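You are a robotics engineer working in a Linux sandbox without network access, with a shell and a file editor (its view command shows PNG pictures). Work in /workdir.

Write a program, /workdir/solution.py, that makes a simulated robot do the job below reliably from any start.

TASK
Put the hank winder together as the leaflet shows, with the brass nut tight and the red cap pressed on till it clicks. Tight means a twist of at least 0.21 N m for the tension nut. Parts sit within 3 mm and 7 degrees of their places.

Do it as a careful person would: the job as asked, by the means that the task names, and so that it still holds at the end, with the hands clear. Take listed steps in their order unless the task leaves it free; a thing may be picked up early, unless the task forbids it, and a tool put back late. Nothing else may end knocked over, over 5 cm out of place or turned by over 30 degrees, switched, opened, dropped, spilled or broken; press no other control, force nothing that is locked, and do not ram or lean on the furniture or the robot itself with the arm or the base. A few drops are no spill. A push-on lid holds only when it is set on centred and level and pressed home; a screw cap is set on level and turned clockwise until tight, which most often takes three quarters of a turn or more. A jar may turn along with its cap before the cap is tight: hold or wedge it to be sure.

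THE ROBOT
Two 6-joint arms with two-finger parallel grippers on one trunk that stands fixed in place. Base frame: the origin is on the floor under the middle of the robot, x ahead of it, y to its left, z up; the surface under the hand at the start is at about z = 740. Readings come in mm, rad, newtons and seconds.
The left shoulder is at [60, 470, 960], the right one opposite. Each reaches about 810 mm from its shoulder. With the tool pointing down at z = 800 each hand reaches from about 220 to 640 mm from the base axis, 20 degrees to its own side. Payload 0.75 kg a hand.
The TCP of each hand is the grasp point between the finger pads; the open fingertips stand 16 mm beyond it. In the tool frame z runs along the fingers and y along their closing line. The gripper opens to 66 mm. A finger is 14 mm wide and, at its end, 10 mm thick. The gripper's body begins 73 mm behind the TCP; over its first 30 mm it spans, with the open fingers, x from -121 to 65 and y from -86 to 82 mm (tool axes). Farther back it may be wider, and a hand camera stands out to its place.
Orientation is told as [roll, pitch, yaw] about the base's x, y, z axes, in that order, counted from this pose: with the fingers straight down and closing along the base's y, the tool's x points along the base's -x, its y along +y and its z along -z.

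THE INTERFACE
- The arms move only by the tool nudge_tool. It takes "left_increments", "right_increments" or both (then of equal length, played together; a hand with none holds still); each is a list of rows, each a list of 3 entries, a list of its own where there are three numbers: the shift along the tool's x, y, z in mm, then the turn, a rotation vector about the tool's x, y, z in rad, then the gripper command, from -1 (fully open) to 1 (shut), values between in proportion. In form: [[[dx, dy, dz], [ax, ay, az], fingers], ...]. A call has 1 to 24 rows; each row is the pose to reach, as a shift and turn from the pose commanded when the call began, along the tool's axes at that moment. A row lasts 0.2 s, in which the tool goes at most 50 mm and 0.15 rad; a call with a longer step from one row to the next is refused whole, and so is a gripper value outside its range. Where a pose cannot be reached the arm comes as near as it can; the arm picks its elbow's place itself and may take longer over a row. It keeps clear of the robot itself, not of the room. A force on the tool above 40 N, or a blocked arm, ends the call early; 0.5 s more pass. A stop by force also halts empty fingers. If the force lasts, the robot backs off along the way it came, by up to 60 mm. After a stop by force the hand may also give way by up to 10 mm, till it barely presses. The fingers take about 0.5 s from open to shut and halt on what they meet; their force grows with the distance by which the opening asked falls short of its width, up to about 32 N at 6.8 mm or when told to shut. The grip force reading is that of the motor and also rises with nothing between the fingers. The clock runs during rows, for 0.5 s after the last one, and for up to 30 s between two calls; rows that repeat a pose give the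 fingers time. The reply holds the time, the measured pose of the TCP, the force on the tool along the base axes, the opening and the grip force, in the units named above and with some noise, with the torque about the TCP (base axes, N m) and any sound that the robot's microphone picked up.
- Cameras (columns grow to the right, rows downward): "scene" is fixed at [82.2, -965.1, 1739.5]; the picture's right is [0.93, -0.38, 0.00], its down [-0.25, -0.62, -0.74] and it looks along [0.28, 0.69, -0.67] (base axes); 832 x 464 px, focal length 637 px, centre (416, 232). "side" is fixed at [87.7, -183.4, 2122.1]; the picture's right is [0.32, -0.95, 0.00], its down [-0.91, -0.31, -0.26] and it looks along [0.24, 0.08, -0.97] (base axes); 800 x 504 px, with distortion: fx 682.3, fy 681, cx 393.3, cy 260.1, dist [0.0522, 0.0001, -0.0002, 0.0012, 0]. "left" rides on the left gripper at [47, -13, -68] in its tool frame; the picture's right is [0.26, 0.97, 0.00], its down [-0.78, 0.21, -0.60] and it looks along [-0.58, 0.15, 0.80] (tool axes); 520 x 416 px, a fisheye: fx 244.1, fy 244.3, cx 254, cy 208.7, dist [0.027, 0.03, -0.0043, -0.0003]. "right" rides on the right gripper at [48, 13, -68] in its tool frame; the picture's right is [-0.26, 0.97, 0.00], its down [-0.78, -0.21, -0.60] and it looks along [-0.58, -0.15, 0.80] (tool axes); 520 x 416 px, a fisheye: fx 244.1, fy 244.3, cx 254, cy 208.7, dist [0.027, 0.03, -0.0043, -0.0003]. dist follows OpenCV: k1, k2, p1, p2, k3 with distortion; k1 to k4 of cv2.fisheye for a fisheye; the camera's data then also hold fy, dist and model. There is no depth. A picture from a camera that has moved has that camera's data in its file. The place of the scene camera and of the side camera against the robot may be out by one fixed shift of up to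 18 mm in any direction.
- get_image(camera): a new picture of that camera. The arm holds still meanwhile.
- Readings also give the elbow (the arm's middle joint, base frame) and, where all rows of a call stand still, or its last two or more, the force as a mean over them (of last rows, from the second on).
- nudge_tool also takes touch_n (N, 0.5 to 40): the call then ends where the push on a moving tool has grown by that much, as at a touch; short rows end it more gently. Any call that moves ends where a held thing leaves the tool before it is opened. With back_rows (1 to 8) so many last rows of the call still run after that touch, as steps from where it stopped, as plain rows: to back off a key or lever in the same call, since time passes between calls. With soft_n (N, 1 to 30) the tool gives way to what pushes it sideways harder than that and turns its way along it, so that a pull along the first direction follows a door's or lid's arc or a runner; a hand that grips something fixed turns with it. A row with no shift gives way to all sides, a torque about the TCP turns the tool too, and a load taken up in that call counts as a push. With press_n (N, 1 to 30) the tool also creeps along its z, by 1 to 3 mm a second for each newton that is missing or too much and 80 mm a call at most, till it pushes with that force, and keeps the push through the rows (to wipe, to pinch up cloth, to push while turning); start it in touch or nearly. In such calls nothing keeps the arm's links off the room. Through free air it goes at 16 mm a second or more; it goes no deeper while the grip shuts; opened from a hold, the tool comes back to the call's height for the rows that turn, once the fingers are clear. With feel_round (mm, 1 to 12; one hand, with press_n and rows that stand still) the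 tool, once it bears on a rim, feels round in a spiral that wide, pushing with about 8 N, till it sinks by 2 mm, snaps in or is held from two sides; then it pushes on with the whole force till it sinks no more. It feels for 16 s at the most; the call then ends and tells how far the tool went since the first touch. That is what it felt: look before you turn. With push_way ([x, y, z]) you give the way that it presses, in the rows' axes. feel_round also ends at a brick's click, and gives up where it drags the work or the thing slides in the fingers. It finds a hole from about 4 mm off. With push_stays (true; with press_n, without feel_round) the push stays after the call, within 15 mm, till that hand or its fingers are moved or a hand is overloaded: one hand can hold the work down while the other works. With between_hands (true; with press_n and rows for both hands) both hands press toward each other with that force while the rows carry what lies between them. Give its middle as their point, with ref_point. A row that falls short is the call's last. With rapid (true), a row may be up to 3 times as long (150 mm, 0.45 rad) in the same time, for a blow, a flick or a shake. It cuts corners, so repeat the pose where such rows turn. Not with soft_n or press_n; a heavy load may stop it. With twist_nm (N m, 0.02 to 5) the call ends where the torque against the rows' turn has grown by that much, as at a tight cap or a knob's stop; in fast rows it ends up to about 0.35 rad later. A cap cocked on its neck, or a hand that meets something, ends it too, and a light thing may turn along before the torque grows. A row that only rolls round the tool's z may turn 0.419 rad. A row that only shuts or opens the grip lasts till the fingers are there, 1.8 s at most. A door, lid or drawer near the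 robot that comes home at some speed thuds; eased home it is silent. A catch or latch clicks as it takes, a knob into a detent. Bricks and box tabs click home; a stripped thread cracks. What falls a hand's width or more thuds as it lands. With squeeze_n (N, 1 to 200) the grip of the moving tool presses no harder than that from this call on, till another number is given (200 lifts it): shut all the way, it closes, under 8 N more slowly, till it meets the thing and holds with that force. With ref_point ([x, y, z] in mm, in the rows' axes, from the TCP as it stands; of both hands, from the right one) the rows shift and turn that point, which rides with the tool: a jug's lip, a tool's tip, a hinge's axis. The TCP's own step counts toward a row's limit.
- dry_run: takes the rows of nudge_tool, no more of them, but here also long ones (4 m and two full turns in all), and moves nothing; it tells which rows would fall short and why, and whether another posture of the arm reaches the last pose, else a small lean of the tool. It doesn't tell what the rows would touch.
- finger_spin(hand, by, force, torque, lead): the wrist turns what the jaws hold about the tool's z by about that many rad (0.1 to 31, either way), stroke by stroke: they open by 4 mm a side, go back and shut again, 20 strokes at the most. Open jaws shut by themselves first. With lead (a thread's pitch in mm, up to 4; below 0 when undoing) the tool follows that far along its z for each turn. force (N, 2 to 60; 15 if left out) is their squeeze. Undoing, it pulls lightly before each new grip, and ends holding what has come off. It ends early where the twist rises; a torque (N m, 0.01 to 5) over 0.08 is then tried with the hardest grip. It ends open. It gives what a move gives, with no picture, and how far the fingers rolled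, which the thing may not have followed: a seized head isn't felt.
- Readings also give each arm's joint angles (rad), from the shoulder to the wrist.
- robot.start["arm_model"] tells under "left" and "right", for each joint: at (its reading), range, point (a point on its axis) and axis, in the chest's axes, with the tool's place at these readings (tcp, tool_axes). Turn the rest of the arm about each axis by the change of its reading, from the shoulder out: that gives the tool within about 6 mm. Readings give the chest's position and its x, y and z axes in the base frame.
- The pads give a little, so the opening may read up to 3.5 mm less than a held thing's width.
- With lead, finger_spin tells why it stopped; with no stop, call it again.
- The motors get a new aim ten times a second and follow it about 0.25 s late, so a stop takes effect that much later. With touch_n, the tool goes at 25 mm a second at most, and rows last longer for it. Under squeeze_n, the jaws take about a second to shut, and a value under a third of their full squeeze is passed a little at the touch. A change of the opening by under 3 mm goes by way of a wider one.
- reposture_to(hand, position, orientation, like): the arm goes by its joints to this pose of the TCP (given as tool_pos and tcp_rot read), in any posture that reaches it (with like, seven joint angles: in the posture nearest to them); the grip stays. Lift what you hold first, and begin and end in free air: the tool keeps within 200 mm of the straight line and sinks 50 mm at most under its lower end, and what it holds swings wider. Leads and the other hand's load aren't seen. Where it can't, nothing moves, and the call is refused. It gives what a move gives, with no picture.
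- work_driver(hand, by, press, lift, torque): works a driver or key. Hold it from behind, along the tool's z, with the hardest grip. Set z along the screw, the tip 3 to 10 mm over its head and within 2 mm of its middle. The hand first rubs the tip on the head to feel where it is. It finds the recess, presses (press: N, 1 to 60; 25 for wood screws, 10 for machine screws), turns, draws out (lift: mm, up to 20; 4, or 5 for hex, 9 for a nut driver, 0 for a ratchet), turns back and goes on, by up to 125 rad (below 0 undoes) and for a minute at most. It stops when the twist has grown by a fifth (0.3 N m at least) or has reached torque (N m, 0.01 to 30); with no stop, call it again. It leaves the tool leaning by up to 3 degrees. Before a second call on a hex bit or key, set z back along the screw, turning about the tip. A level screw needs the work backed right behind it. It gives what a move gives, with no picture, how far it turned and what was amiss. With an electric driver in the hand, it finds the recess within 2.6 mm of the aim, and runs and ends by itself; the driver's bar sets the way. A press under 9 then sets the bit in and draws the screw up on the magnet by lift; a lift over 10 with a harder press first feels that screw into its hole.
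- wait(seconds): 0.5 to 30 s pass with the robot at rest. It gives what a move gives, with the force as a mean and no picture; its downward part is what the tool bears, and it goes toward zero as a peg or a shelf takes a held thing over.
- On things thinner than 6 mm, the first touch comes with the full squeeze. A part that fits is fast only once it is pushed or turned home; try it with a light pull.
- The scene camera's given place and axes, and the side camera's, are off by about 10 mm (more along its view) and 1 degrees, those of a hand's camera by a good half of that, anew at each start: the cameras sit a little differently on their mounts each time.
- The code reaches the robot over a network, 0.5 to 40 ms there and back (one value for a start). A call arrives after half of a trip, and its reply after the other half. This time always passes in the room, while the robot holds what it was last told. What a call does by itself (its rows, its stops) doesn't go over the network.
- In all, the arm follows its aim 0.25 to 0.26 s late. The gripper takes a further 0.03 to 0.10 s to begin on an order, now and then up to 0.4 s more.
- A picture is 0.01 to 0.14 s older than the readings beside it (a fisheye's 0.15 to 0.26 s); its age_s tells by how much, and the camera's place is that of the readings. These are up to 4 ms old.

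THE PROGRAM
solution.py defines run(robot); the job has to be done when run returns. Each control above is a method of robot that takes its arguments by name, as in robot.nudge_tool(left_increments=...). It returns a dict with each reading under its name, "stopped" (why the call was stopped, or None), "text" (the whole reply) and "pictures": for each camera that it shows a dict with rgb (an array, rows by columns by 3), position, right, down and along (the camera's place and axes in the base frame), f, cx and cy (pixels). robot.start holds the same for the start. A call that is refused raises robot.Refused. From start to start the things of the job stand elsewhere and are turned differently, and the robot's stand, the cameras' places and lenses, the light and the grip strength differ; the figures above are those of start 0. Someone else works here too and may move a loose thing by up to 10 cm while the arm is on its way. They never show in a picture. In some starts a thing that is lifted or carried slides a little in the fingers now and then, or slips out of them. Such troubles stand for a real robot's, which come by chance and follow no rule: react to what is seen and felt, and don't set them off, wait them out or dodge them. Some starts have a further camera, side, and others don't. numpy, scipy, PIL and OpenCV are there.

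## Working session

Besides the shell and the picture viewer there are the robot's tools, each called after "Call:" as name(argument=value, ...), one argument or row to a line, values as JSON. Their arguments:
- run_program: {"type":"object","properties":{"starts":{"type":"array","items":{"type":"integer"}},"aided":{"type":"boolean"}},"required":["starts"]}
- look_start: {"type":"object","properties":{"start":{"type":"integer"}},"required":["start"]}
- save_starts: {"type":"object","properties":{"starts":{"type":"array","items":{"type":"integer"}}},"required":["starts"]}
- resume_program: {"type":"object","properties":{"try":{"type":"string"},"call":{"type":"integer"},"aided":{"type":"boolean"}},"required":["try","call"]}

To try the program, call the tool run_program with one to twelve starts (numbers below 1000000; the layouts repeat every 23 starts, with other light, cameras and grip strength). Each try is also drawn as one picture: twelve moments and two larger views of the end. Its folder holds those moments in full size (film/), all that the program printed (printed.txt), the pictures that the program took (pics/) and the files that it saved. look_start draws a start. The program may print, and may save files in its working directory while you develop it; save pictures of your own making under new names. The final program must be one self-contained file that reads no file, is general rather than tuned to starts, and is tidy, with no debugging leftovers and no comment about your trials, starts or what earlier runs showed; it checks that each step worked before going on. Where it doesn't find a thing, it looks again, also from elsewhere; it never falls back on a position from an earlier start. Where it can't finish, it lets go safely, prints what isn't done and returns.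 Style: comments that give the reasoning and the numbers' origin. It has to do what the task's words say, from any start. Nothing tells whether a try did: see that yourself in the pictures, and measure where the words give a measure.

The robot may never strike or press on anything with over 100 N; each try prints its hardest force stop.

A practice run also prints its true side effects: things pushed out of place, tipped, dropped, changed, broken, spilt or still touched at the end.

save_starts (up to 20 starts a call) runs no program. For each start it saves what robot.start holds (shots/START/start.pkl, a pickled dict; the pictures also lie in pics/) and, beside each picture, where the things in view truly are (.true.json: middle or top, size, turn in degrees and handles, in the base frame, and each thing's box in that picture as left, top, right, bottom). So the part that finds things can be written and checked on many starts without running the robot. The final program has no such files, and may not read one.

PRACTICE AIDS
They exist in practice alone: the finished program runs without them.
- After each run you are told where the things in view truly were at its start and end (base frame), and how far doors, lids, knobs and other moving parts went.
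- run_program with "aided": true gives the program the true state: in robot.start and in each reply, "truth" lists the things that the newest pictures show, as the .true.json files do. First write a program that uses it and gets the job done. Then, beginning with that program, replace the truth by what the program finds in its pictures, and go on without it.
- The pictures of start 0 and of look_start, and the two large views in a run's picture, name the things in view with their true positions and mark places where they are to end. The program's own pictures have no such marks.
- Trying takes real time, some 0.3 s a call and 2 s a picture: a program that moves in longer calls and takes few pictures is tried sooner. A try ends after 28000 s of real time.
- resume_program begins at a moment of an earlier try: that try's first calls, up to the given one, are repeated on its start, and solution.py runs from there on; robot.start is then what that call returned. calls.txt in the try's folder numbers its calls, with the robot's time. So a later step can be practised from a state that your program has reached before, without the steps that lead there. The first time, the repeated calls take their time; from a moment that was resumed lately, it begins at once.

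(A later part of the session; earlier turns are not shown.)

```bash
cd /workdir && cat src/d_hand.py src/e_room.py
```

```text
# ------------------------------------------------------------------------------------------------ the hands

def friction_band(q):
    """Middle and half width of the range of (command - angle) in which each joint sticks.

    Measured by driving the joints to and fro. The shoulder's grows with the arm's weight, so with its reach.
    """
    lever = 306 * np.sin(q[1] + 0.196) + FOREARM * np.sin(q[1] + q[2])
    middle = np.array([0, 0.5 - 0.0022 * lever, -0.35, 0, -0.15, 0])
    half = np.array([0.14, 0.62 + 0.001 * lever, 0.45, 0.05, 0.18, 0.13])
    return middle * DEG, half * DEG


class Load:
    """A part in the fingers, and its pose in tool axes. It stands in for the grasp as that has turned out."""

    def __init__(self, part, grasp, tool):
        self.part, self.opening, self.width = part, grasp.opening, grasp.width
        self.origin, self.pose = tool @ inv(grasp.tool), inv(grasp.tool)

    @property
    def tool(self):
        return inv(self.pose)


class Hand:
    """One arm. Its joints are springs with dry friction; the readings tell exactly where they have got to."""

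    def __init__(self, robot, side, calibration, sounds):
        self.robot, self.side, self.calibration, self.sounds = robot, side, calibration, sounds
        self.slots = slice(0, 15) if side == "left" else slice(15, 30)
        self.casts = []
        self.note(robot.start)
        self.lead = friction_band(self.q)[0]  # how far each joint's command is believed to be ahead of its angle
        self.ways = np.zeros(6)  # which way each joint went when that was last known
        self.friction = np.ones(6)  # this arm's bands against the usual ones; learnt as it goes
        self.opening = OPEN
        self.load = None

    def note(self, reading):
        self.reading = reading
        self.q = inverse(self.side, read_pose(reading, self.side))
        self.width = reading[self.side + "_width"]
        self.listen(reading)

    def listen(self, reply):
        self.sounds += " ".join(re.findall(r"heard:(.*)", reply.get("text", ""))).replace(",", " ").split()

    def tool_at(self, q):
        error = self.calibration.state[self.slots]
        return at(error[6:9]) @ forward(self.side, q + error[:6])

    def joints_for(self, T):
        error = self.calibration.state[self.slots]
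        return inverse(self.side, at(-error[6:9]) @ T) - error[:6]

    @property
    def tool(self):
        return self.tool_at(self.q)

    @property
    def holding(self):
        return self.load is not None and self.width > self.load.width - 6

    def band(self, q):
        middle, half = friction_band(q)
        return middle, half * self.friction

    def send(self, steps, **options):
        """One call, from poses relative to the last command. False if it was stopped."""
        rows = [[place_of(step).tolist(), turn_of(step).tolist(), 1 - 2 * self.opening / OPEN] for step in steps]
        try:
            self.note(self.robot.nudge_tool(**{self.side + "_increments": rows}, **options))
        except self.robot.Refused as refusal:
            raise Trouble(f"a move was refused ({refusal})") from None
        if self.reading["stopped"]:  # the command is then the measured pose
            self.lead, self.ways = np.zeros((2, 6))
        return not self.reading["stopped"]

    def play(self, path, pressing=False, **options):
        """Take the joints through the rows of path. Each command leads by the friction in the way its joint goes.

        pressing: the tool may be held up. It then pushes with 1 to 2 N for each mm that it falls short, and the
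        next call takes that push off again.
        """
        for first in range(0, len(path), 24):
            before, start = self.q, inv(forward(self.side, self.q + self.lead))
            middle, half = self.band(before)
            angles, command, ways, steps = before, before + np.clip(self.lead, middle - half, middle + half), 0, []
            for q in path[first:first + 24]:
                middle, half = self.band(q)
                moves = abs(q - angles) > 0.025 * DEG
                ways = np.where(moves, np.sign(q - angles), ways)
                command = np.where(moves, q + middle + ways * half, command)
                angles = np.where(moves, q, angles)
                steps.append(start @ forward(self.side, command))
            arrived = self.send(steps, **options)
            if arrived:
                self.lead = command - self.q
            if arrived and not pressing:
                if norm(self.q - before) < 0.15:  # a joint that has turned back shows how wide its band is
                    excess = ways * (self.lead - middle) / half - 1
                    learnt = self.friction * (1 + (ways * self.ways < 0) * np.clip(0.25 * excess, -0.15, 0.15))
                    self.friction = np.clip(learnt, 0.5, 1.8)
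                    middle, half = self.band(self.q)
                # A joint that has moved trails at the band's edge; one that has not is somewhere within the band.
                moved = (ways != 0) & (abs(self.q - before) > 0.06 * DEG)
                self.lead = np.where(moved, middle + ways * half, np.clip(self.lead, middle - half, middle + half))
                self.ways = np.where(moved, ways, self.ways)
            if self.load and not self.holding:
                raise Trouble("it is not between the fingers")
            if not arrived:
                return False
        return True

    def line(self, goal, pace, start=None):
        """Joint rows that take the wrist straight to a tool pose, gently at both ends; pace is in mm a row."""
        q = np.array([self.q if start is None else self.joints_for(start), self.joints_for(goal)])
        ends = self.tool_at(q)
        wrists = place_of(ends) - WRIST_TO_TCP * axis_of(ends)
        length = max(norm(wrists[1] - wrists[0]) + WRIST_TO_TCP * angle(*axis_of(ends)), 280 * abs(q[1] - q[0])[3:].sum())
        count = int(length / pace) + 3
        speeds = np.minimum(np.minimum(np.arange(count) + 1, count - np.arange(count)), 3)
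        shares = (np.cumsum(speeds) / speeds.sum())[:, None]
        poses = self.tool_at(q[0] + shares * (q[1] - q[0]))
        poses[:, :3, 3] = wrists[0] + shares * (wrists[1] - wrists[0]) + WRIST_TO_TCP * axis_of(poses)
        return self.joints_for(poses)

    def go(self, goal, pace=8.0, **options):
        path = self.line(goal, pace)
        return self.play([*path, path[-1]], **options)

    def miss(self, goal, point):
        """How far a point that rides with the tool is from where it would be with the tool at goal."""
        return apply(self.tool, point) - apply(goal, point)

    def steer(self, goal, point, sink, **options):
        """A small move that puts point where goal has it; sideways only, unless it is to sink.

        Turning back, the shoulder and the elbow miss by some mm. So the elbow rests and the shoulder only ever sinks,
        while the waist and the wrist, which have little friction, make up the rest with a lean of under a degree.
        """
        def error(q):
            T = self.tool_at(q)
            return np.r_[(apply(goal, point) - apply(T, point)) * (1, 1, sink), 25 * turn_of(goal @ inv(T))]

        q, joints = self.q, np.eye(6)[[0, 1, 3, 4, 5] if sink else [0, 3, 4, 5]]
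        for _ in range(2):
            slopes = np.array([error(q) - error(q + 1e-3 * joint) for joint in joints]) / 1e-3
            q = q + np.linalg.solve(slopes @ slopes.T + 50 * np.eye(len(joints)), slopes @ error(q)) @ joints
        return self.play([q] * 2, **options)

    def settle(self, goal, point, tolerance):
        """In free air, from above: correct until point is within tolerance of its goal sideways, and not above it."""
        for _ in range(6):
            miss = self.miss(goal, point)
            if norm(miss[:2]) > 4 or miss[2] > 12:
                self.go(at(max(miss[2] - 12, min(miss[2], 4)) * Z) @ goal)
            elif miss[2] > 1.2 or norm(miss[:2]) > tolerance:
                self.steer(goal, point, miss[2] > 1.2)
            else:
                break

    def lower(self, goal, point, step, lag, way=Z):
        """Go down to goal step by step, or until the tool trails by lag. Gives the height that is left."""
        left = self.miss(goal, point)[2]
        for height in np.linspace(left, 0, max(int(np.ceil(left / step)), 0) + 1)[1:]:
            aim = at(height / way[2] * way) @ goal
            arrived = self.go(aim, 5, pressing=True) if step > 5 else self.steer(aim, point, True, pressing=True)
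            left = self.miss(goal, point)[2]
            if left > height + lag or not arrived:
                break
        return left

    def roll(self, turn, step, **options):
        """Turn the last joint alone, by step a row; all else keeps its command."""
        command = self.q + self.lead + turn * np.eye(6)[5]
        arrived = self.send(about(Z, np.linspace(0, turn, int(abs(turn) / step) + 2)[1:]), **options)
        if arrived:
            self.lead = command - self.q
        return arrived

    def grip(self, opening, **options):
        self.opening = opening
        self.play([self.q] * 3, **options)

    def look(self):
        reply = self.robot.get_image(camera=self.side)
        self.listen(reply)
        view = View(self, reply["pictures"][self.side])
        view.balance()
        return view
# ------------------------------------------------------------------------------------------------ the room

BOARD_TOP, BASE_TOP, TALLEST = 749.0, 754.0, 816.0
# On the base, in its frame: place and height of the tip.
FEED_SPINDLE, ARM_SPINDLE, SOCKET = np.array([[0, 115, 834.6], [0, -65, 810.6], [0, 52, 774.0]])
STACKS = (FEED_SPINDLE, (WASHER, SPOOL, CONE, NUT)), (SOCKET, (GUIDE,)), (ARM_SPINDLE, (BUSH, ARM, CAP))
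NUT_THREAD = 7.2  # how far above its seat the nut rests on the thread before it is turned
PAPER = ((-0.05, 0.2), (-0.15, 0.1), (0.35, 2.0))


def groundness(colours):
    table = np.exp(-0.5 * (norm(colours[..., :2]) / 0.03) ** 2) * (abs(colours[..., 2]) < 0.35)
    return np.maximum(table, np.maximum(*(norm(colours[..., :2] - c[:2]) < 0.1 for c in (WOOD, GREEN))))


def post(x, y, top, radius):
    points = block((-radius, -radius, top), (radius, radius, top), 1)
    return points[norm(points[:, :2]) <= radius] + (x, y, 0)


def slab(x, y, top, half_x, half_y):
    return block((x - half_x, y - half_y, top), (x + half_x, y + half_y, top), 1.3)


def board_fittings():
    """The board's locating pins, rails, peg cups and the line guide's holder, in its frame."""
    pins = (-95, -120), (-95, -45), (-95, 30), (-95, 115), (-10, -125), (85, 115)
    return np.vstack([post(x, y, 755, 3) for x, y in pins] + [slab(-10, y, 757, 20, 4) for y in (-5, 85)]
                     + [post(90, y, 764, 11) for y in (-50, 20)] + [slab(90, -125, 765, 16, 13)])


def gripper_body():
    """Points on the rail, the cameras and the wrist, in tool axes, some 4 mm larger than measured."""
    return np.vstack([block((-37, -82, -102), (37, 82, -72), 9), block((35, -32, -100), (72, 32, -60), 9),
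                      block((-124, -32, -142), (-60, 32, -92), 12), block((-45, -45, -240), (50, 45, -110), 25)])


@lru_cache(maxsize=32)
def gripper_fingers(width):
    """Points on both fingers, close enough together to notice a spindle."""
    rings = np.concatenate([finger(side, width, 5.0) for side in (1, -1)])
    between = (rings + np.roll(rings, 1, 1)) / 2
    return np.concatenate([rings, between[:, (1, 2, 5, 6)]], 1).reshape(-1, 3)


BODY = gripper_body()


class Heights:
    """The height of whatever stands on the table, on a 2 mm grid."""

    CORNER, STEP, SIZE = np.array([100.0, -900.0]), 2.0, (450, 800)

    def __init__(self, z=None):
        self.z = np.full(self.SIZE, TABLE, np.float32) if z is None else z

    def cells(self, points):
        index = ((points[..., :2] - self.CORNER) / self.STEP + 0.5).astype(int)
        return np.clip(index[..., 0], 0, self.SIZE[0] - 1), np.clip(index[..., 1], 0, self.SIZE[1] - 1)

    def plus(self, *clouds):
        z = self.z.copy()
        for points in clouds:
            np.maximum.at(z, self.cells(points), points[:, 2])
        return Heights(z)

    def widened(self, margin, operation=cv2.dilate):
        size = 2 * round(margin / self.STEP) + 1
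        return Heights(operation(self.z, cv2.getStructuringElement(cv2.MORPH_ELLIPSE if size > 3 else 0, (size, size))))

    def under(self, points):
        return self.z[self.cells(points)]

    def gap(self, poses, points):
        """For each pose, how far the lowest of the points is above what is under it."""
        gaps = [np.zeros(0)]
        for first in range(0, len(poses), 100):
            moved = apply(poses[first:first + 100], points)
            gaps.append((moved[..., 2] - self.under(moved)).min(1))
        return np.concatenate(gaps)


def votes(views, points, tests, on_table=None):
    """For each colour test, the share of the pictures in which each point looks that colour; near ones count more.

    Floor and leaflet are pale as well, so paleness counts only where the line of sight ends on_table.
    """
    totals, weights = np.zeros((len(tests), len(points))), np.full(len(points), 0.15)
    for view in views:
        uv = view.project(points)
        weight = view.clear(uv) * np.minimum(250 / norm(points - view.eye), 1) ** 3
        seen = np.nonzero(weight > 0.08)[0]
        colours = view.colour(uv[seen])
        weights[seen] += weight[seen]
        behind = view.eye + (points[seen] - view.eye) * ((TABLE - view.eye[2]) / (points[seen, 2:] - view.eye[2]))
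        for total, test in zip(totals, tests):
            total[seen] += weight[seen] * test(colours) * (on_table(behind) if test is paleness else 1)
    return totals / weights


def find_leaflet(views):
    """Pose of the middle of the leaflet's foot, 420 mm wide: paper behind that line and none in front of it."""
    xs, ys, best = np.arange(450, 900, 4), np.arange(-700, 500, 4), (0.3, None)
    paper = votes(views, grid(xs, ys, [TABLE]), [partial(likeness, ranges=PAPER)]).reshape(len(xs), len(ys))
    for yaw in np.arange(-18, 19, 1.5) * DEG:
        spots = apply(about(Z, yaw), grid(xs, ys, [TABLE]))
        turned = sample(paper, (spots[:, 1::-1] - (ys[0], xs[0])) / 4).reshape(paper.shape)
        strip = cv2.blur(turned, (420 // 4, 3))
        score = (strip[4:] - strip[:-4]).ravel()
        if score.max() > best[0]:
            best = score.max(), pose(yaw * Z, spots[score.argmax() + 2 * len(ys)])
    return best[1]


def find_table(views, known):
    """The table's near edge (x) and left edge (y), going outward from a spot known to be on it."""
    xs, ys = known[0] - np.arange(0, 400, 4), known[1] + np.arange(0, 400, 4)
    ground = votes(views, grid(xs, ys, [TABLE]), [groundness]).reshape(len(xs), len(ys))
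    rows, columns = (np.percentile(ground, 88, axis) for axis in (1, 0))
    return xs[np.cumsum(rows - 0.5).argmax()], ys[np.cumsum(columns - 0.5).argmax()]


def leaflet_points(foot):
    """The sheet leans back 134 mm on its way up to 265 mm; it is taken 8 mm nearer and 25 mm wider on either side."""
    points = block((-8, -235, 0), (200, 235, 0), 1.3)
    points[:, 2] = np.minimum((points[:, 0] + 10) * 265 / 134, 275)
    return apply(foot, points)


class Part:
    def __init__(self, shape):
        self.shape = shape
        self.pose = None  # unknown until it is found
        self.last_seen = None
        self.views = []  # the pictures that show it where it lies now
        self.fitted = False  # in its place on the winder

    @property
    def middle(self):
        return apply(self.pose, self.shape.middle)


def telling_views(views, spot, count=3):
    """The nearest pictures that show spot well and from clearly different directions."""
    around = spot + 12 * np.vstack([np.eye(3), -np.eye(3)])
    shown = {view: view.clear(view.project(around)).mean() for view in views}
    chosen = []
    for view in sorted(views, key=lambda view: norm(view.eye - spot) / (shown[view] + 0.01) ** 2):
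        if shown[view] > 0.6 and all(angle(view.eye - spot, other.eye - spot) > 15 * DEG for other in chosen):
            chosen.append(view)
    return chosen[:count]


class Room:
    def __init__(self, calibration):
        self.calibration = calibration
        self.parts = [Part(shape) for shape in (WASHER, SPOOL, CONE, NUT, GUIDE, BUSH, ARM, CAP, PEG, PEG)]
        self.leaflet = self.near_edge = self.left_edge = None
        self.fixtures, self.mapped_base = Heights(), np.eye(4)

    @property
    def board(self):
        return BOARD.pose(self.calibration.state)

    @property
    def base(self):
        return BASE.pose(self.calibration.state)

    def map_fixtures(self):
        """Everything but the parts. Until the leaflet is found, a long one is assumed close behind the board."""
        for part in self.parts:
            if part.fitted:  # it has gone along with the base
                part.pose = self.base @ inv(self.mapped_base) @ part.pose
        self.mapped_base = self.base
        on_board = np.vstack([slab(0, 0, BOARD_TOP, *BOARD.half), board_fittings()])
        on_base = np.vstack([slab(0, 0, BASE_TOP, *BASE.half), post(*FEED_SPINDLE, 4), post(*ARM_SPINDLE, 4),
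                             slab(*SOCKET, 16, 13), slab(0, -400, 800, 250, 170)])  # the last is the other kit
        feet = [self.leaflet] if self.leaflet is not None else [
            at((self.board[0, 3] + 170, y, TABLE)) for y in (-400, 0, 400)]
        self.fixtures = Heights().plus(apply(self.board, on_board), apply(self.base, on_base), *map(leaflet_points, feet))

    def heights(self, without=None):
        return self.fixtures.plus(*(apply(part.pose, part.shape.solid) for part in self.parts
                                    if part.pose is not None and part is not without))

    def loose(self, besides=None):
        return [part for part in self.parts if part.pose is not None and not part.fitted and part is not besides]

    def gone(self, part, view):
        """Whether a picture has a clear line of sight to where the part was, and does not show it there."""
        shape = part.shape
        points, normals = apply(part.pose, shape.faces[:, :3]), rotate(part.pose, shape.faces[:, 3:])
        sight, uv = unit(view.eye - points), view.project(points)
        steps = points + sight * np.arange(12, 130, 4)[:, None, None]
        open_view = (self.heights(without=part).widened(4).under(steps) < steps[..., 2]).all(0)
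        facing = np.maximum(dot(sight, normals), 0) * shape.shows_paint(sight, normals)
        weight = facing * open_view * view.clear(uv) * (norm(view.eye - points) < 260)
        return weight.sum() > 0.5 * facing.sum() and weight @ shape.likeness(view.colour(uv)) < 0.15 * weight.sum()

    def on_table(self, points):
        """Which points lie over the open table, at least 6 mm inside its edges and in front of the leaflet."""
        inside = (points[:, 0] > self.near_edge + 6) & (points[:, 1] < self.left_edge - 6)
        if self.leaflet is None:
            return inside
        behind, beside, _ = apply(inv(self.leaflet), points).T
        return inside & ((behind < -6) | (abs(beside) > 225 + np.maximum(behind, 0)))

    def fit(self, shape, views, guesses):
        """Fit a loose part. If it seems to stand flat on table, board or base, it is tried exactly so as well:
        pictures from above tell its height and tilt less well than that does."""
        fit = Fit(shape, views, guesses)
        T = fit.pose if axis_of(fit.pose)[2] > 0 else flipped(shape, fit.pose)
        x, y, bottom = place_of(T)
        level = max([TABLE] + [top for plate, top in ((BOARD, BOARD_TOP), (BASE, BASE_TOP)) if np.all(
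            abs(apply(inv(plate.pose(self.calibration.state)), place_of(T))[:2]) < plate.half)])
        if angle(axis_of(T), Z) < 15 * DEG and abs(bottom - level) < 10:
            T = frame(T[:3, 0], Z, (x, y, level))
            T = T if axis_of(fit.pose)[2] > 0 else flipped(shape, T)
            flat = Fit(shape, views, T[None], (5, 3, 2, 1.2), (20, 20, 0.2, 0.003, 0.003, 0.6))
            if flat.score > 0.85 * fit.score:
                return flat
        return fit

    def find(self, parts, views):
        """Find these parts in the pictures: fit each shape where its colour shows from all sides, best fits first."""
        xs, ys = np.arange(self.near_edge - 10, 780, 3), np.arange(self.base[1, 3] - 230, self.left_edge + 10, 3)
        spots = grid(xs, ys, [TABLE])
        spots[:, 2] = self.fixtures.widened(6, cv2.erode).under(spots)

        def blurred(values, size):
            return cv2.GaussianBlur(values.reshape(len(xs), -1), (0, 0), size / 3).ravel()

        shapes = list(dict.fromkeys(part.shape for part in parts))
        tests = [paleness if shape.paints[0] is PALE else partial(likeness, ranges=shape.paints[0]) for shape in shapes]
        levels = np.array([votes(views, spots + height * Z, tests, self.on_table) for height in (9, 22, 40)])
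        candidates = []
        for k, shape in enumerate(shapes):
            strength = (spots[:, 2] < 760) * np.max([blurred(level, 0.5 * min(shape.radius, 16))
                                      for level in levels[:3 if shape.height > 30 else 2, k]], 0)
            extent = max(shape.radius, shape.height / 2)
            lookalikes = sum(part.shape.paints[0] is shape.paints[0] for part in self.parts)
            for tried in range(lookalikes + 2):
                if strength.max() < (0.1 if tried < lookalikes else 0.3):
                    break
                spot = spots[strength.argmax()].copy()
                core = (norm(spots - spot) < 1.7 * extent) & (strength > 0.7 * strength.max())
                spot[:2] = spots[core, :2].mean(0)
                strength[norm(spots[:, :2] - spot[:2]) < 1.1 * extent + 8] = 0
                chosen = telling_views(views, spot + 12 * Z)
                if len(chosen) > 1:
                    candidates.append((self.fit(shape, chosen, resting_poses(shape, spot)), shape, chosen))
        for part in parts:
            part.pose = None
        for fit, shape, chosen in sorted(candidates, key=lambda candidate: -candidate[0].score):
            middle = apply(fit.pose, shape.middle)
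            taken = any(norm(part.middle - middle) < 16 for part in self.parts if part.pose is not None)
            wanted = [part for part in parts if part.shape is shape and part.pose is None]
            if wanted and not taken and fit.good:
                wanted[0].pose, wanted[0].views = fit.pose, chosen
```

```bash
cd /workdir && cat src/f_plan.py src/g_worker.py
```

```text
# ------------------------------------------------------------------------------------------------ planning a move

# Where to take hold: x and z on the part, its width there, azimuth of the closing line, cost. The lower the hold,
# the more of the pads is on the part. The winding arm is taken by an end only to bring it nearer.
HOLDS = {
    WASHER: [(0, 6.5, 42, 0, 0), (0, 8.5, 42, 0, 0.4), (0, 10.5, 42, 0, 1.2)],
    SPOOL: [(0, 20, 56, 0, 0), (0, 28, 56, 0, 0.2), (0, 35, 56, 0, 0.8)],
    CONE: [(0, 5.8, 36, 0, 0), (0, 7.5, 36, 0, 0.6)],
    NUT: [(0, 11, 32, 0, 0), (0, 13, 32, 0, 0.2), (0, 16, 32, 0, 1)],
    GUIDE: [(0, z, width, azimuth, cost) for z, cost in ((30, 0), (38, 0.2), (46, 0.8))
            for width, azimuth in ((12, 0), (18, 90))],
    BUSH: [(0, 13, 26, 0, 0), (0, 18, 26, 0, 0.2), (0, 23, 26, 0, 0.8)],
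    ARM: [(0, 7, 28, 0, 0), (0, 11, 28, 0, 0.4)] + [(x, 9, 28, 0, abs(x) / 50) for x in (-65, -35, 35, 65)],
    CAP: [(0, 7.5, 22, 0, 0), (0, 10, 22, 0, 0.3), (0, 13, 22, 0, 1)],
    PEG: [(0, 23, 16, 0, 0), (0, 30, 16, 0, 0.6), (0, 40, 16, 0, 1), (0, 50, 16, 0, 1.3)],
}


def way_out(T):
    """The direction nearest to upward that keeps the fingers in their planes."""
    closing = T[..., :3, 1]
    return unit(Z - closing * closing[..., 2:])


class Grasp:
    """A way to hold a part. lean: between the tool's axis and the part's, about the closing line."""

    def __init__(self, shape, hold, lean):
        x, z, self.width, azimuth, cost = hold
        self.tool = at((x, 0, z)) @ about(Z, azimuth * DEG) @ about(Y, lean) @ POINTING_DOWN @ at(-BITE)
        self.fits = x == 0 and abs(lean) < 56 * DEG
        self.opening = min(OPEN, (2 * shape.radius if shape.round else self.width) + 14)  # 7 mm clear on either side
        # Below 0 the camera sees the part from the side, which shows its tilt best.
        self.cost = cost + (1.6 if lean < 0 else 2.4) * min(abs(lean), np.pi - abs(lean)) ** 2


class Space:
    """Tells how good tool poses are, among all things but the part to be moved."""

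    def __init__(self, room, part):
        others = room.heights(without=part)
        self.tight, self.wide = others.widened(2), others.widened(8)
        self.body = room.heights().widened(4)

    def costs(self, hand, tools, opening, rise=60, picking=False, near=False):
        """Infinite where the gripper would touch, or where the pose or the one rise above it is out of reach.

        near: a pose that takes little moving is preferred.
        """
        costs = np.full(len(tools), np.inf)
        index = np.nonzero(axis_of(tools)[:, 2] < -np.cos(63 * DEG))[0]
        for up in (0, rise):
            index = index[room_to_limits(hand.joints_for(at(up * Z) @ tools[index])) > 0]
        fingers = gripper_fingers(opening)
        for back in (0, 25) if picking else (0,):
            index = index[self.tight.gap(at(back * way_out(tools[index])) @ tools[index], fingers) > 1.0]
        index = index[(self.body if picking else self.wide).gap(tools[index], BODY) > 2]
        q = hand.joints_for(tools[index])
        costs[index] = (0.8 * (self.wide.gap(tools[index], fingers[::3]) < 0)
                        + 0.5 * (self.wide.gap(tools[index], BODY[::5]) < 15)
                        + 1.5 * abs(tools[index, 2, 1]) + 0.4 * (1 + axis_of(tools[index])[:, 2])
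                        + 2 * np.maximum(0.7 - q[:, 2], 0) + 2 * np.maximum(0.55 - q[:, 4], 0)  # nearly singular
                        + 0.15 * q[:, 3] ** 2 + 0.03 * q[:, 5] ** 2 + 0.8 * near * np.minimum(norm(q - hand.q), 0.8))
        return costs


class Seat:
    """Where a part is to be let go, as poses that will all do, and how far above that it meets its spindle or hole."""

    def __init__(self, poses, depth=0.0):
        self.poses, self.pose, self.depth, self.final = poses, poses[0], depth, depth > 0


class Move:
    """A part picked with a hand at a tool pose and taken to a seat."""

    def __init__(self, cost=np.inf, hand=None, grasp=None, tool=None, seat=None):
        self.cost, self.hand, self.grasp, self.tool, self.seat = cost, hand, grasp, tool, seat


class Planner:
    """Chooses how to get a part to its seat: at once, or by way of a free spot."""

    RELAY = 2.0  # the cost of setting a part down on the way

    def __init__(self, room, hands, part, seat):
        self.room, self.hands, self.part, self.shape, self.seat = room, hands, part, part.shape, seat
        self.space = Space(room, part)
        self.grasps = [[Grasp(self.shape, hold, lean * DEG) for lean in range(-180, 180, 5)] for hold in HOLDS[self.shape]]
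        self.upright = [[grasp for grasp in row[24:49:2] if grasp.fits] for row in self.grasps[:2]]
        self.known = {}

    def fitting_cost(self, hand, grasp):
        """Of putting the part in its seat with this grasp."""
        if grasp.fits and (hand, grasp) not in self.known:
            costs = self.space.costs(hand, self.seat.poses @ grasp.tool, grasp.opening, self.seat.depth + 25)
            reach = norm((place_of(self.seat.pose) - SHOULDER[hand.side])[:2])
            self.known[hand, grasp] = costs.min() + max(reach - 620, 0) / 40  # a stretched arm is the less exact
        return self.known.get((hand, grasp), np.inf)

    def picks(self, T, grasps, near=None):
        """For each hand and grasp, the best way to pick the part up from pose T."""
        shape = self.shape
        if shape.round:  # so that one of the spins has the closing line level
            T = frame(Z + 1e-3 * X, axis_of(T), place_of(T))
        poses = np.concatenate([side @ spins(shape) for side in ([T, flipped(shape, T)] if shape.reversible else [T])])
        variants = [(poses, 0)]
        if shape is ARM:  # it rolls into line with the pads as they close, which lets the tool lean across it
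            variants += [(poses @ at(shape.middle) @ about(X, skew * DEG) @ at(-shape.middle), 0.07 * abs(skew))
                         for skew in (7, -7, 14, -14, 21, -21)]
        elif abs(T[2, 2]) < 0.7:  # a thin part on its side leaves little room under its axis
            variants.append((at(2.5 * Z) @ poses, 0.6))
        extra = np.repeat([cost for _, cost in variants], len(poses))
        poses = np.concatenate([poses for poses, _ in variants])
        moves = []
        for hand in self.hands:
            for row in grasps:
                tools = poses @ np.array([grasp.tool for grasp in row])[:, None]
                costs = self.space.costs(hand, tools.reshape(-1, 4, 4), row[0].opening, picking=True, near=hand is near)
                costs = costs.reshape(len(row), -1) + extra + 0.7 * (near not in (None, hand))
                moves += [Move(cost.min() + grasp.cost, hand, grasp, tool[cost.argmin()])
                          for grasp, cost, tool in zip(row, costs, tools) if cost.min() < np.inf]
        return sorted(moves, key=lambda move: move.cost)

    def direct(self, picks):
        best = Move()
        for move in picks:
            if move.cost < best.cost and move.cost + self.fitting_cost(move.hand, move.grasp) < best.cost:
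                best = Move(move.cost + self.fitting_cost(move.hand, move.grasp), move.hand, move.grasp, move.tool, self.seat)
        return best

    def free_spots(self, away_from=None, count=4):
        """Flat, roomy spots on or beside the board, as well within both arms' reach as may be."""
        board, base = place_of(self.room.board), place_of(self.room.base)
        reach = min(self.shape.radius, 30) + 8
        spots = grid(board[0] + np.arange(-165, 100, 8), np.arange(base[1], board[1] + 130, 8), [0])
        heights = self.space.tight
        spots[:, 2] = heights.under(spots)
        flat = heights.widened(reach).under(spots) - heights.widened(0.6 * reach, cv2.erode).under(spots) < 1
        spots = spots[flat & (spots[:, 2] < BOARD_TOP + 1) & (spots[:, 0] > self.room.near_edge + 55)]
        if away_from is not None:
            spots = spots[norm(spots[:, :2] - away_from[:2]) > 120]
        right, left = (norm((spots - SHOULDER[side])[:, :2]) for side in ("right", "left"))
        costs = np.maximum(right - 560, 0) / 40 + np.maximum(left - 560, 0) / 80
        for margin in (12, 25, 45):
            costs += np.minimum((heights.widened(reach + margin).under(spots) - spots[:, 2]) / 30, 0.5)
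        chosen = []
        for spot in spots[np.argsort(costs)]:
            if len(chosen) < count and all(norm(spot - other) > 40 for other in chosen):
                chosen.append(spot)
        return chosen

    def set_down(self, spot, tilt, grasp):
        """The part's poses, all round, resting on spot with its axis tilted about the closing line."""
        T = about(grasp.tool[:3, 1], tilt) @ at(-self.shape.middle)
        return at(spot - Z * apply(T, self.shape.solid)[:, 2].min()) @ about(Z, np.arange(0, 360, 15) * DEG) @ T

    def onward_costs(self, spot, poses, tilt):
        """Of the move that follows. The long arm needs room to lie, and has to lie the right way round."""
        key = (*spot, abs(tilt) if self.shape is ARM else 0)
            if self.shape is ARM:
                fits = self.space.wide.gap(poses, self.shape.solid[::7]) > -1
                self.known[key] = np.array([self.direct(self.picks(T, self.upright[:1])).cost if ok else np.inf
                                            for T, ok in zip(poses, fits)])
            else:
                self.known[key] = self.direct(self.picks(at(spot), self.upright)).cost
        return np.minimum(self.known[key], np.inf if self.shape is ARM else 6)

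    def relay(self, picks, best, away_from=None):
        """Set the part down upright, or so nearly that it falls upright; failing that, on its side."""
        # A peg stands on its thin pin only if set down straight; the squat parts right themselves from 25 degrees.
        slack = () if self.shape in (PEG, GUIDE, ARM) else (8, -8, 16, -16, 24, -24)
        tilts = [(tilt, 0.06 * abs(tilt)) for tilt in (0, *slack)]
        if self.shape is not ARM:
            tilts += [(tilt, 5 + 0.03 * (abs(tilt) - 90)) for tilt in (90, -90, 105, -105)]
        for spot in self.free_spots(away_from):
            for move in picks:
                for tilt, penalty in tilts:
                    cost = move.cost + self.RELAY + penalty
                    tool = move.grasp.tool
                    if cost < best.cost and axis_of(about(tool[:3, 1], tilt * DEG) @ tool)[2] < -0.49:
                        poses = self.set_down(spot, tilt * DEG, move.grasp)
                        costs = cost + self.onward_costs(spot, poses, tilt) + np.zeros(len(poses))
                        hopeful = costs < best.cost
                        costs[hopeful] += self.space.costs(move.hand, poses[hopeful] @ tool, move.grasp.opening)
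                        costs[~hopeful] = np.inf
                        if costs.min() < best.cost:
                            seat = Seat(poses[costs < costs.min() + 1])
                            best = Move(costs.min(), move.hand, move.grasp, move.tool, seat)
        return best

    def plan(self, near=None, away_from=None):
        """The first move of the best way to the seat, or else to a spot away_from a place; None if there is none."""
        picks = self.picks(self.part.pose, self.grasps, near)
        best = self.direct(picks) if away_from is None else Move()
        if picks and best.cost > self.RELAY + picks[0].cost:
            best = self.relay(picks, best, away_from)
        return best if best.hand else None
# ------------------------------------------------------------------------------------------------ moving and looking

class Worker:
    """Moves the hands about the room without touching anything, and looks at things."""

    def __init__(self, robot):
        self.calibration, self.sounds = Calibration(), []
        self.hands = [Hand(robot, side, self.calibration, self.sounds) for side in ("right", "left")]
        self.right, self.left = self.hands
        self.room = Room(self.calibration)
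        self.swept = []  # the pictures of the last sweep

    def rest_pose(self, hand):
        """Above the arm's own foot, clear of the table and of the other arm."""
        return at(SHOULDER[hand.side] + (220, 0, 70)) @ POINTING_DOWN

    def rest(self, hand):
        if norm(place_of(hand.tool) - place_of(self.rest_pose(hand))) > 60:
            self.cross(hand, self.rest_pose(hand))

    def travel(self, hand, goal):
        self.rest(self.left if hand is self.right else self.right)
        self.cross(hand, goal)

    def cross(self, hand, goal):
        """Go up as far as needed, across and down to goal."""
        heights = self.room.heights().widened(10)
        points = np.vstack([BODY, gripper_fingers(round(max(hand.opening, hand.width)))])
        if hand.load:
            points = np.vstack([points, apply(hand.load.pose, hand.load.part.shape.solid[::9])])
        pace = 22 if hand.load else 26
        for _ in range(3):
            start = hand.tool
            if norm(place_of(goal - start)[:2]) > 80:  # a tall part may have been moved into the way
                heights = Heights(np.maximum(heights.z, TALLEST))
            for rise, drop in sorted(grid(*[(0, 15, 30, 50, 75, 100, 140, 200)] * 2), key=sum):
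                over, above = at(rise * Z) @ start, at(drop * Z) @ goal
                if heights.gap(np.array([over, above]), points).min() > 10:
                    path = hand.line(above, pace, over)
                    if heights.gap(hand.tool_at(path), points).min() > 10:
                        break
            else:
                raise Trouble("no free way")
            path = [*(hand.line(over, pace) if rise else []), *path, *(hand.line(goal, pace, above) if drop else [])]
            if hand.play(path + path[-1:]):
                return
            hand.go(at(25 * Z) @ hand.tool, 10)
            pace = 14
        raise Trouble("the way is blocked")

    def look(self, hand, calibrating=False):
        view = hand.look()
        self.calibration.add(view, 45 if calibrating else 16)
        if calibrating:
            self.calibration.refine(view)
        return view

    def find_plates(self):
        """Find the base and the board from high up."""
        for x, y in ((400, -120), (400, -250), (340, -30), (480, -200), (420, -400)):
            self.travel(self.right, at((x, y, 1050)) @ POINTING_DOWN)
            view = self.right.look()
            if self.calibration.find_plates(view):
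                self.calibration.add(view, 45)
                if len(view.edges) == 2:
                    self.room.map_fixtures()
                    return view
        raise Trouble("the base and the parts board are not to be seen")

    def look_at_base(self, hand, slid):
        """A picture from just over the base, which may have slid by about so much since the last one."""
        self.calibration.loosen(BASE, slid)
        view = self.look(hand)
        if BASE not in view.edges:
            self.calibration.loosen(BASE, 8)
            self.calibration.add(view, 45)
        self.room.map_fixtures()
        return view

    def look_at(self, spot, distance, earlier=(), hands=None, varied=False):
        """Take a picture of spot with the tool distance from it, from another direction than the earlier ones.

        varied: from wrist angles unlike those of the pictures so far, which is what calibration needs.
        """
        azimuth, lean, roll = grid(np.arange(0, 360, 30), (0, 15, 30, 45), np.arange(0, 360, 30)).T * DEG
        heights = self.room.heights().widened(14)
        for back in (distance, distance + 50, distance + 100):
            poses = at(spot) @ about(Z, azimuth) @ about(Y, -lean) @ about(Z, roll) @ POINTING_DOWN @ at(-back * Z)
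            options = []
            for hand in hands or self.hands:
                q = hand.joints_for(poses)
                eyes = apply(poses, np.array([[48.0, 0, -68]]))[:, 0]
                cost = 0.2 * norm(q - hand.q) + 0.5 * lean + 0.5 * np.maximum(abs(q[:, 3]) - 0.9, 0)
                for view in earlier:
                    cost += 4 * np.maximum(35 * DEG - angle(eyes - spot, view.eye - spot), 0)
                if varied:
                    used = [view.q for view in self.calibration.views if view.hand is hand] + [hand.q]
                    cost -= np.min([norm((q - other) * (1, 1, 1, 1.5, 1.5, 0.6)) for other in used], 0)
                # Until an arm is calibrated, and the parts are found, the hand keeps well above the tallest part.
                usable = (room_to_limits(q) > 0.05) & (place_of(poses)[:, 2] > (870 if varied else 0))
                options += [(cost[k], hand, poses[k]) for k in np.nonzero(usable)[0]]
            for _, hand, goal in sorted(options, key=lambda option: option[0]):
                if heights.gap(goal[None], np.vstack([BODY, gripper_fingers(OPEN)]))[0] > 18:
                    if hand.opening < OPEN:
                        hand.grip(OPEN)
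                    self.travel(hand, goal)
                    return self.look(hand, varied)
        return None

    def sweep(self, varied=False):
        """Pictures of the whole work area, each hand taking the spots on its side."""
        board, base = self.room.board, self.room.base
        plan = [(self.right, base, ((0, -80), (-60, 60), (70, 100))),
                (self.right, board, ((130, -160), (130, -60), (20, -90), (-130, -140), (-110, -30), (0, 0))),
                (self.left, board, ((-130, 150), (0, 160), (130, 160), (140, 50), (110, -60), (0, -40), (-90, -110),
                                    (-120, 40)))]
        views = [self.look_at(apply(plate, np.array([x, y, BOARD_TOP])), 150, self.swept, [hand], varied)
                 for hand, plate, spots in plan for x, y in spots]
        self.swept = [view for view in views if view]
        return self.swept

    def survey(self):
        """Find the plates from high up, calibrate both arms on them, then find the leaflet and the parts."""
        view = self.find_plates()
        self.calibration.refine(view)
        self.travel(self.left, at((380, self.room.board[1, 3] + 80, 1040)) @ POINTING_DOWN)
        views = [view, self.look(self.left, True)] + self.sweep(True)
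        for view in views:
            view.locate()
        self.room.leaflet = find_leaflet(views)
        self.room.near_edge, self.room.left_edge = find_table(views, place_of(self.room.board))
        self.room.map_fixtures()
        self.room.find(self.room.parts, views)
        missing = [part for part in self.room.parts if part.pose is None]
        if missing:
            self.search(missing)

    def confirm(self, part, view):
        """Sharpen a part's pose with a new picture. False if that picture does not show it there."""
        shape = part.shape
        for old in part.views:
            old.locate()
        views = [view] + part.views[:3]
        spot = np.r_[part.middle[:2], apply(part.pose, shape.solid)[:, 2].min()]
        fit = self.room.fit(shape, views, np.concatenate([[part.pose], resting_poses(shape, spot)]))
        if not Fit(shape, [view], fit.pose[None], (1.5, 1.2), (0.3, 0.3, 0.3, 0.01, 0.01, 0.01)).good:
            return False
        part.pose, part.views = fit.pose, views
        return True

    def search(self, parts, spot=None):
        """Look for parts round spot, and then everywhere."""
        views = []
        if spot is not None:
            for distance in (130, 190):
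                for _ in range(2):
                    views += filter(None, [self.look_at(spot, distance, views)])
                self.room.find(parts, views)
                parts = [part for part in parts if part.pose is None]
                if not parts:
                    return
        self.room.find(parts, views + self.sweep())
```

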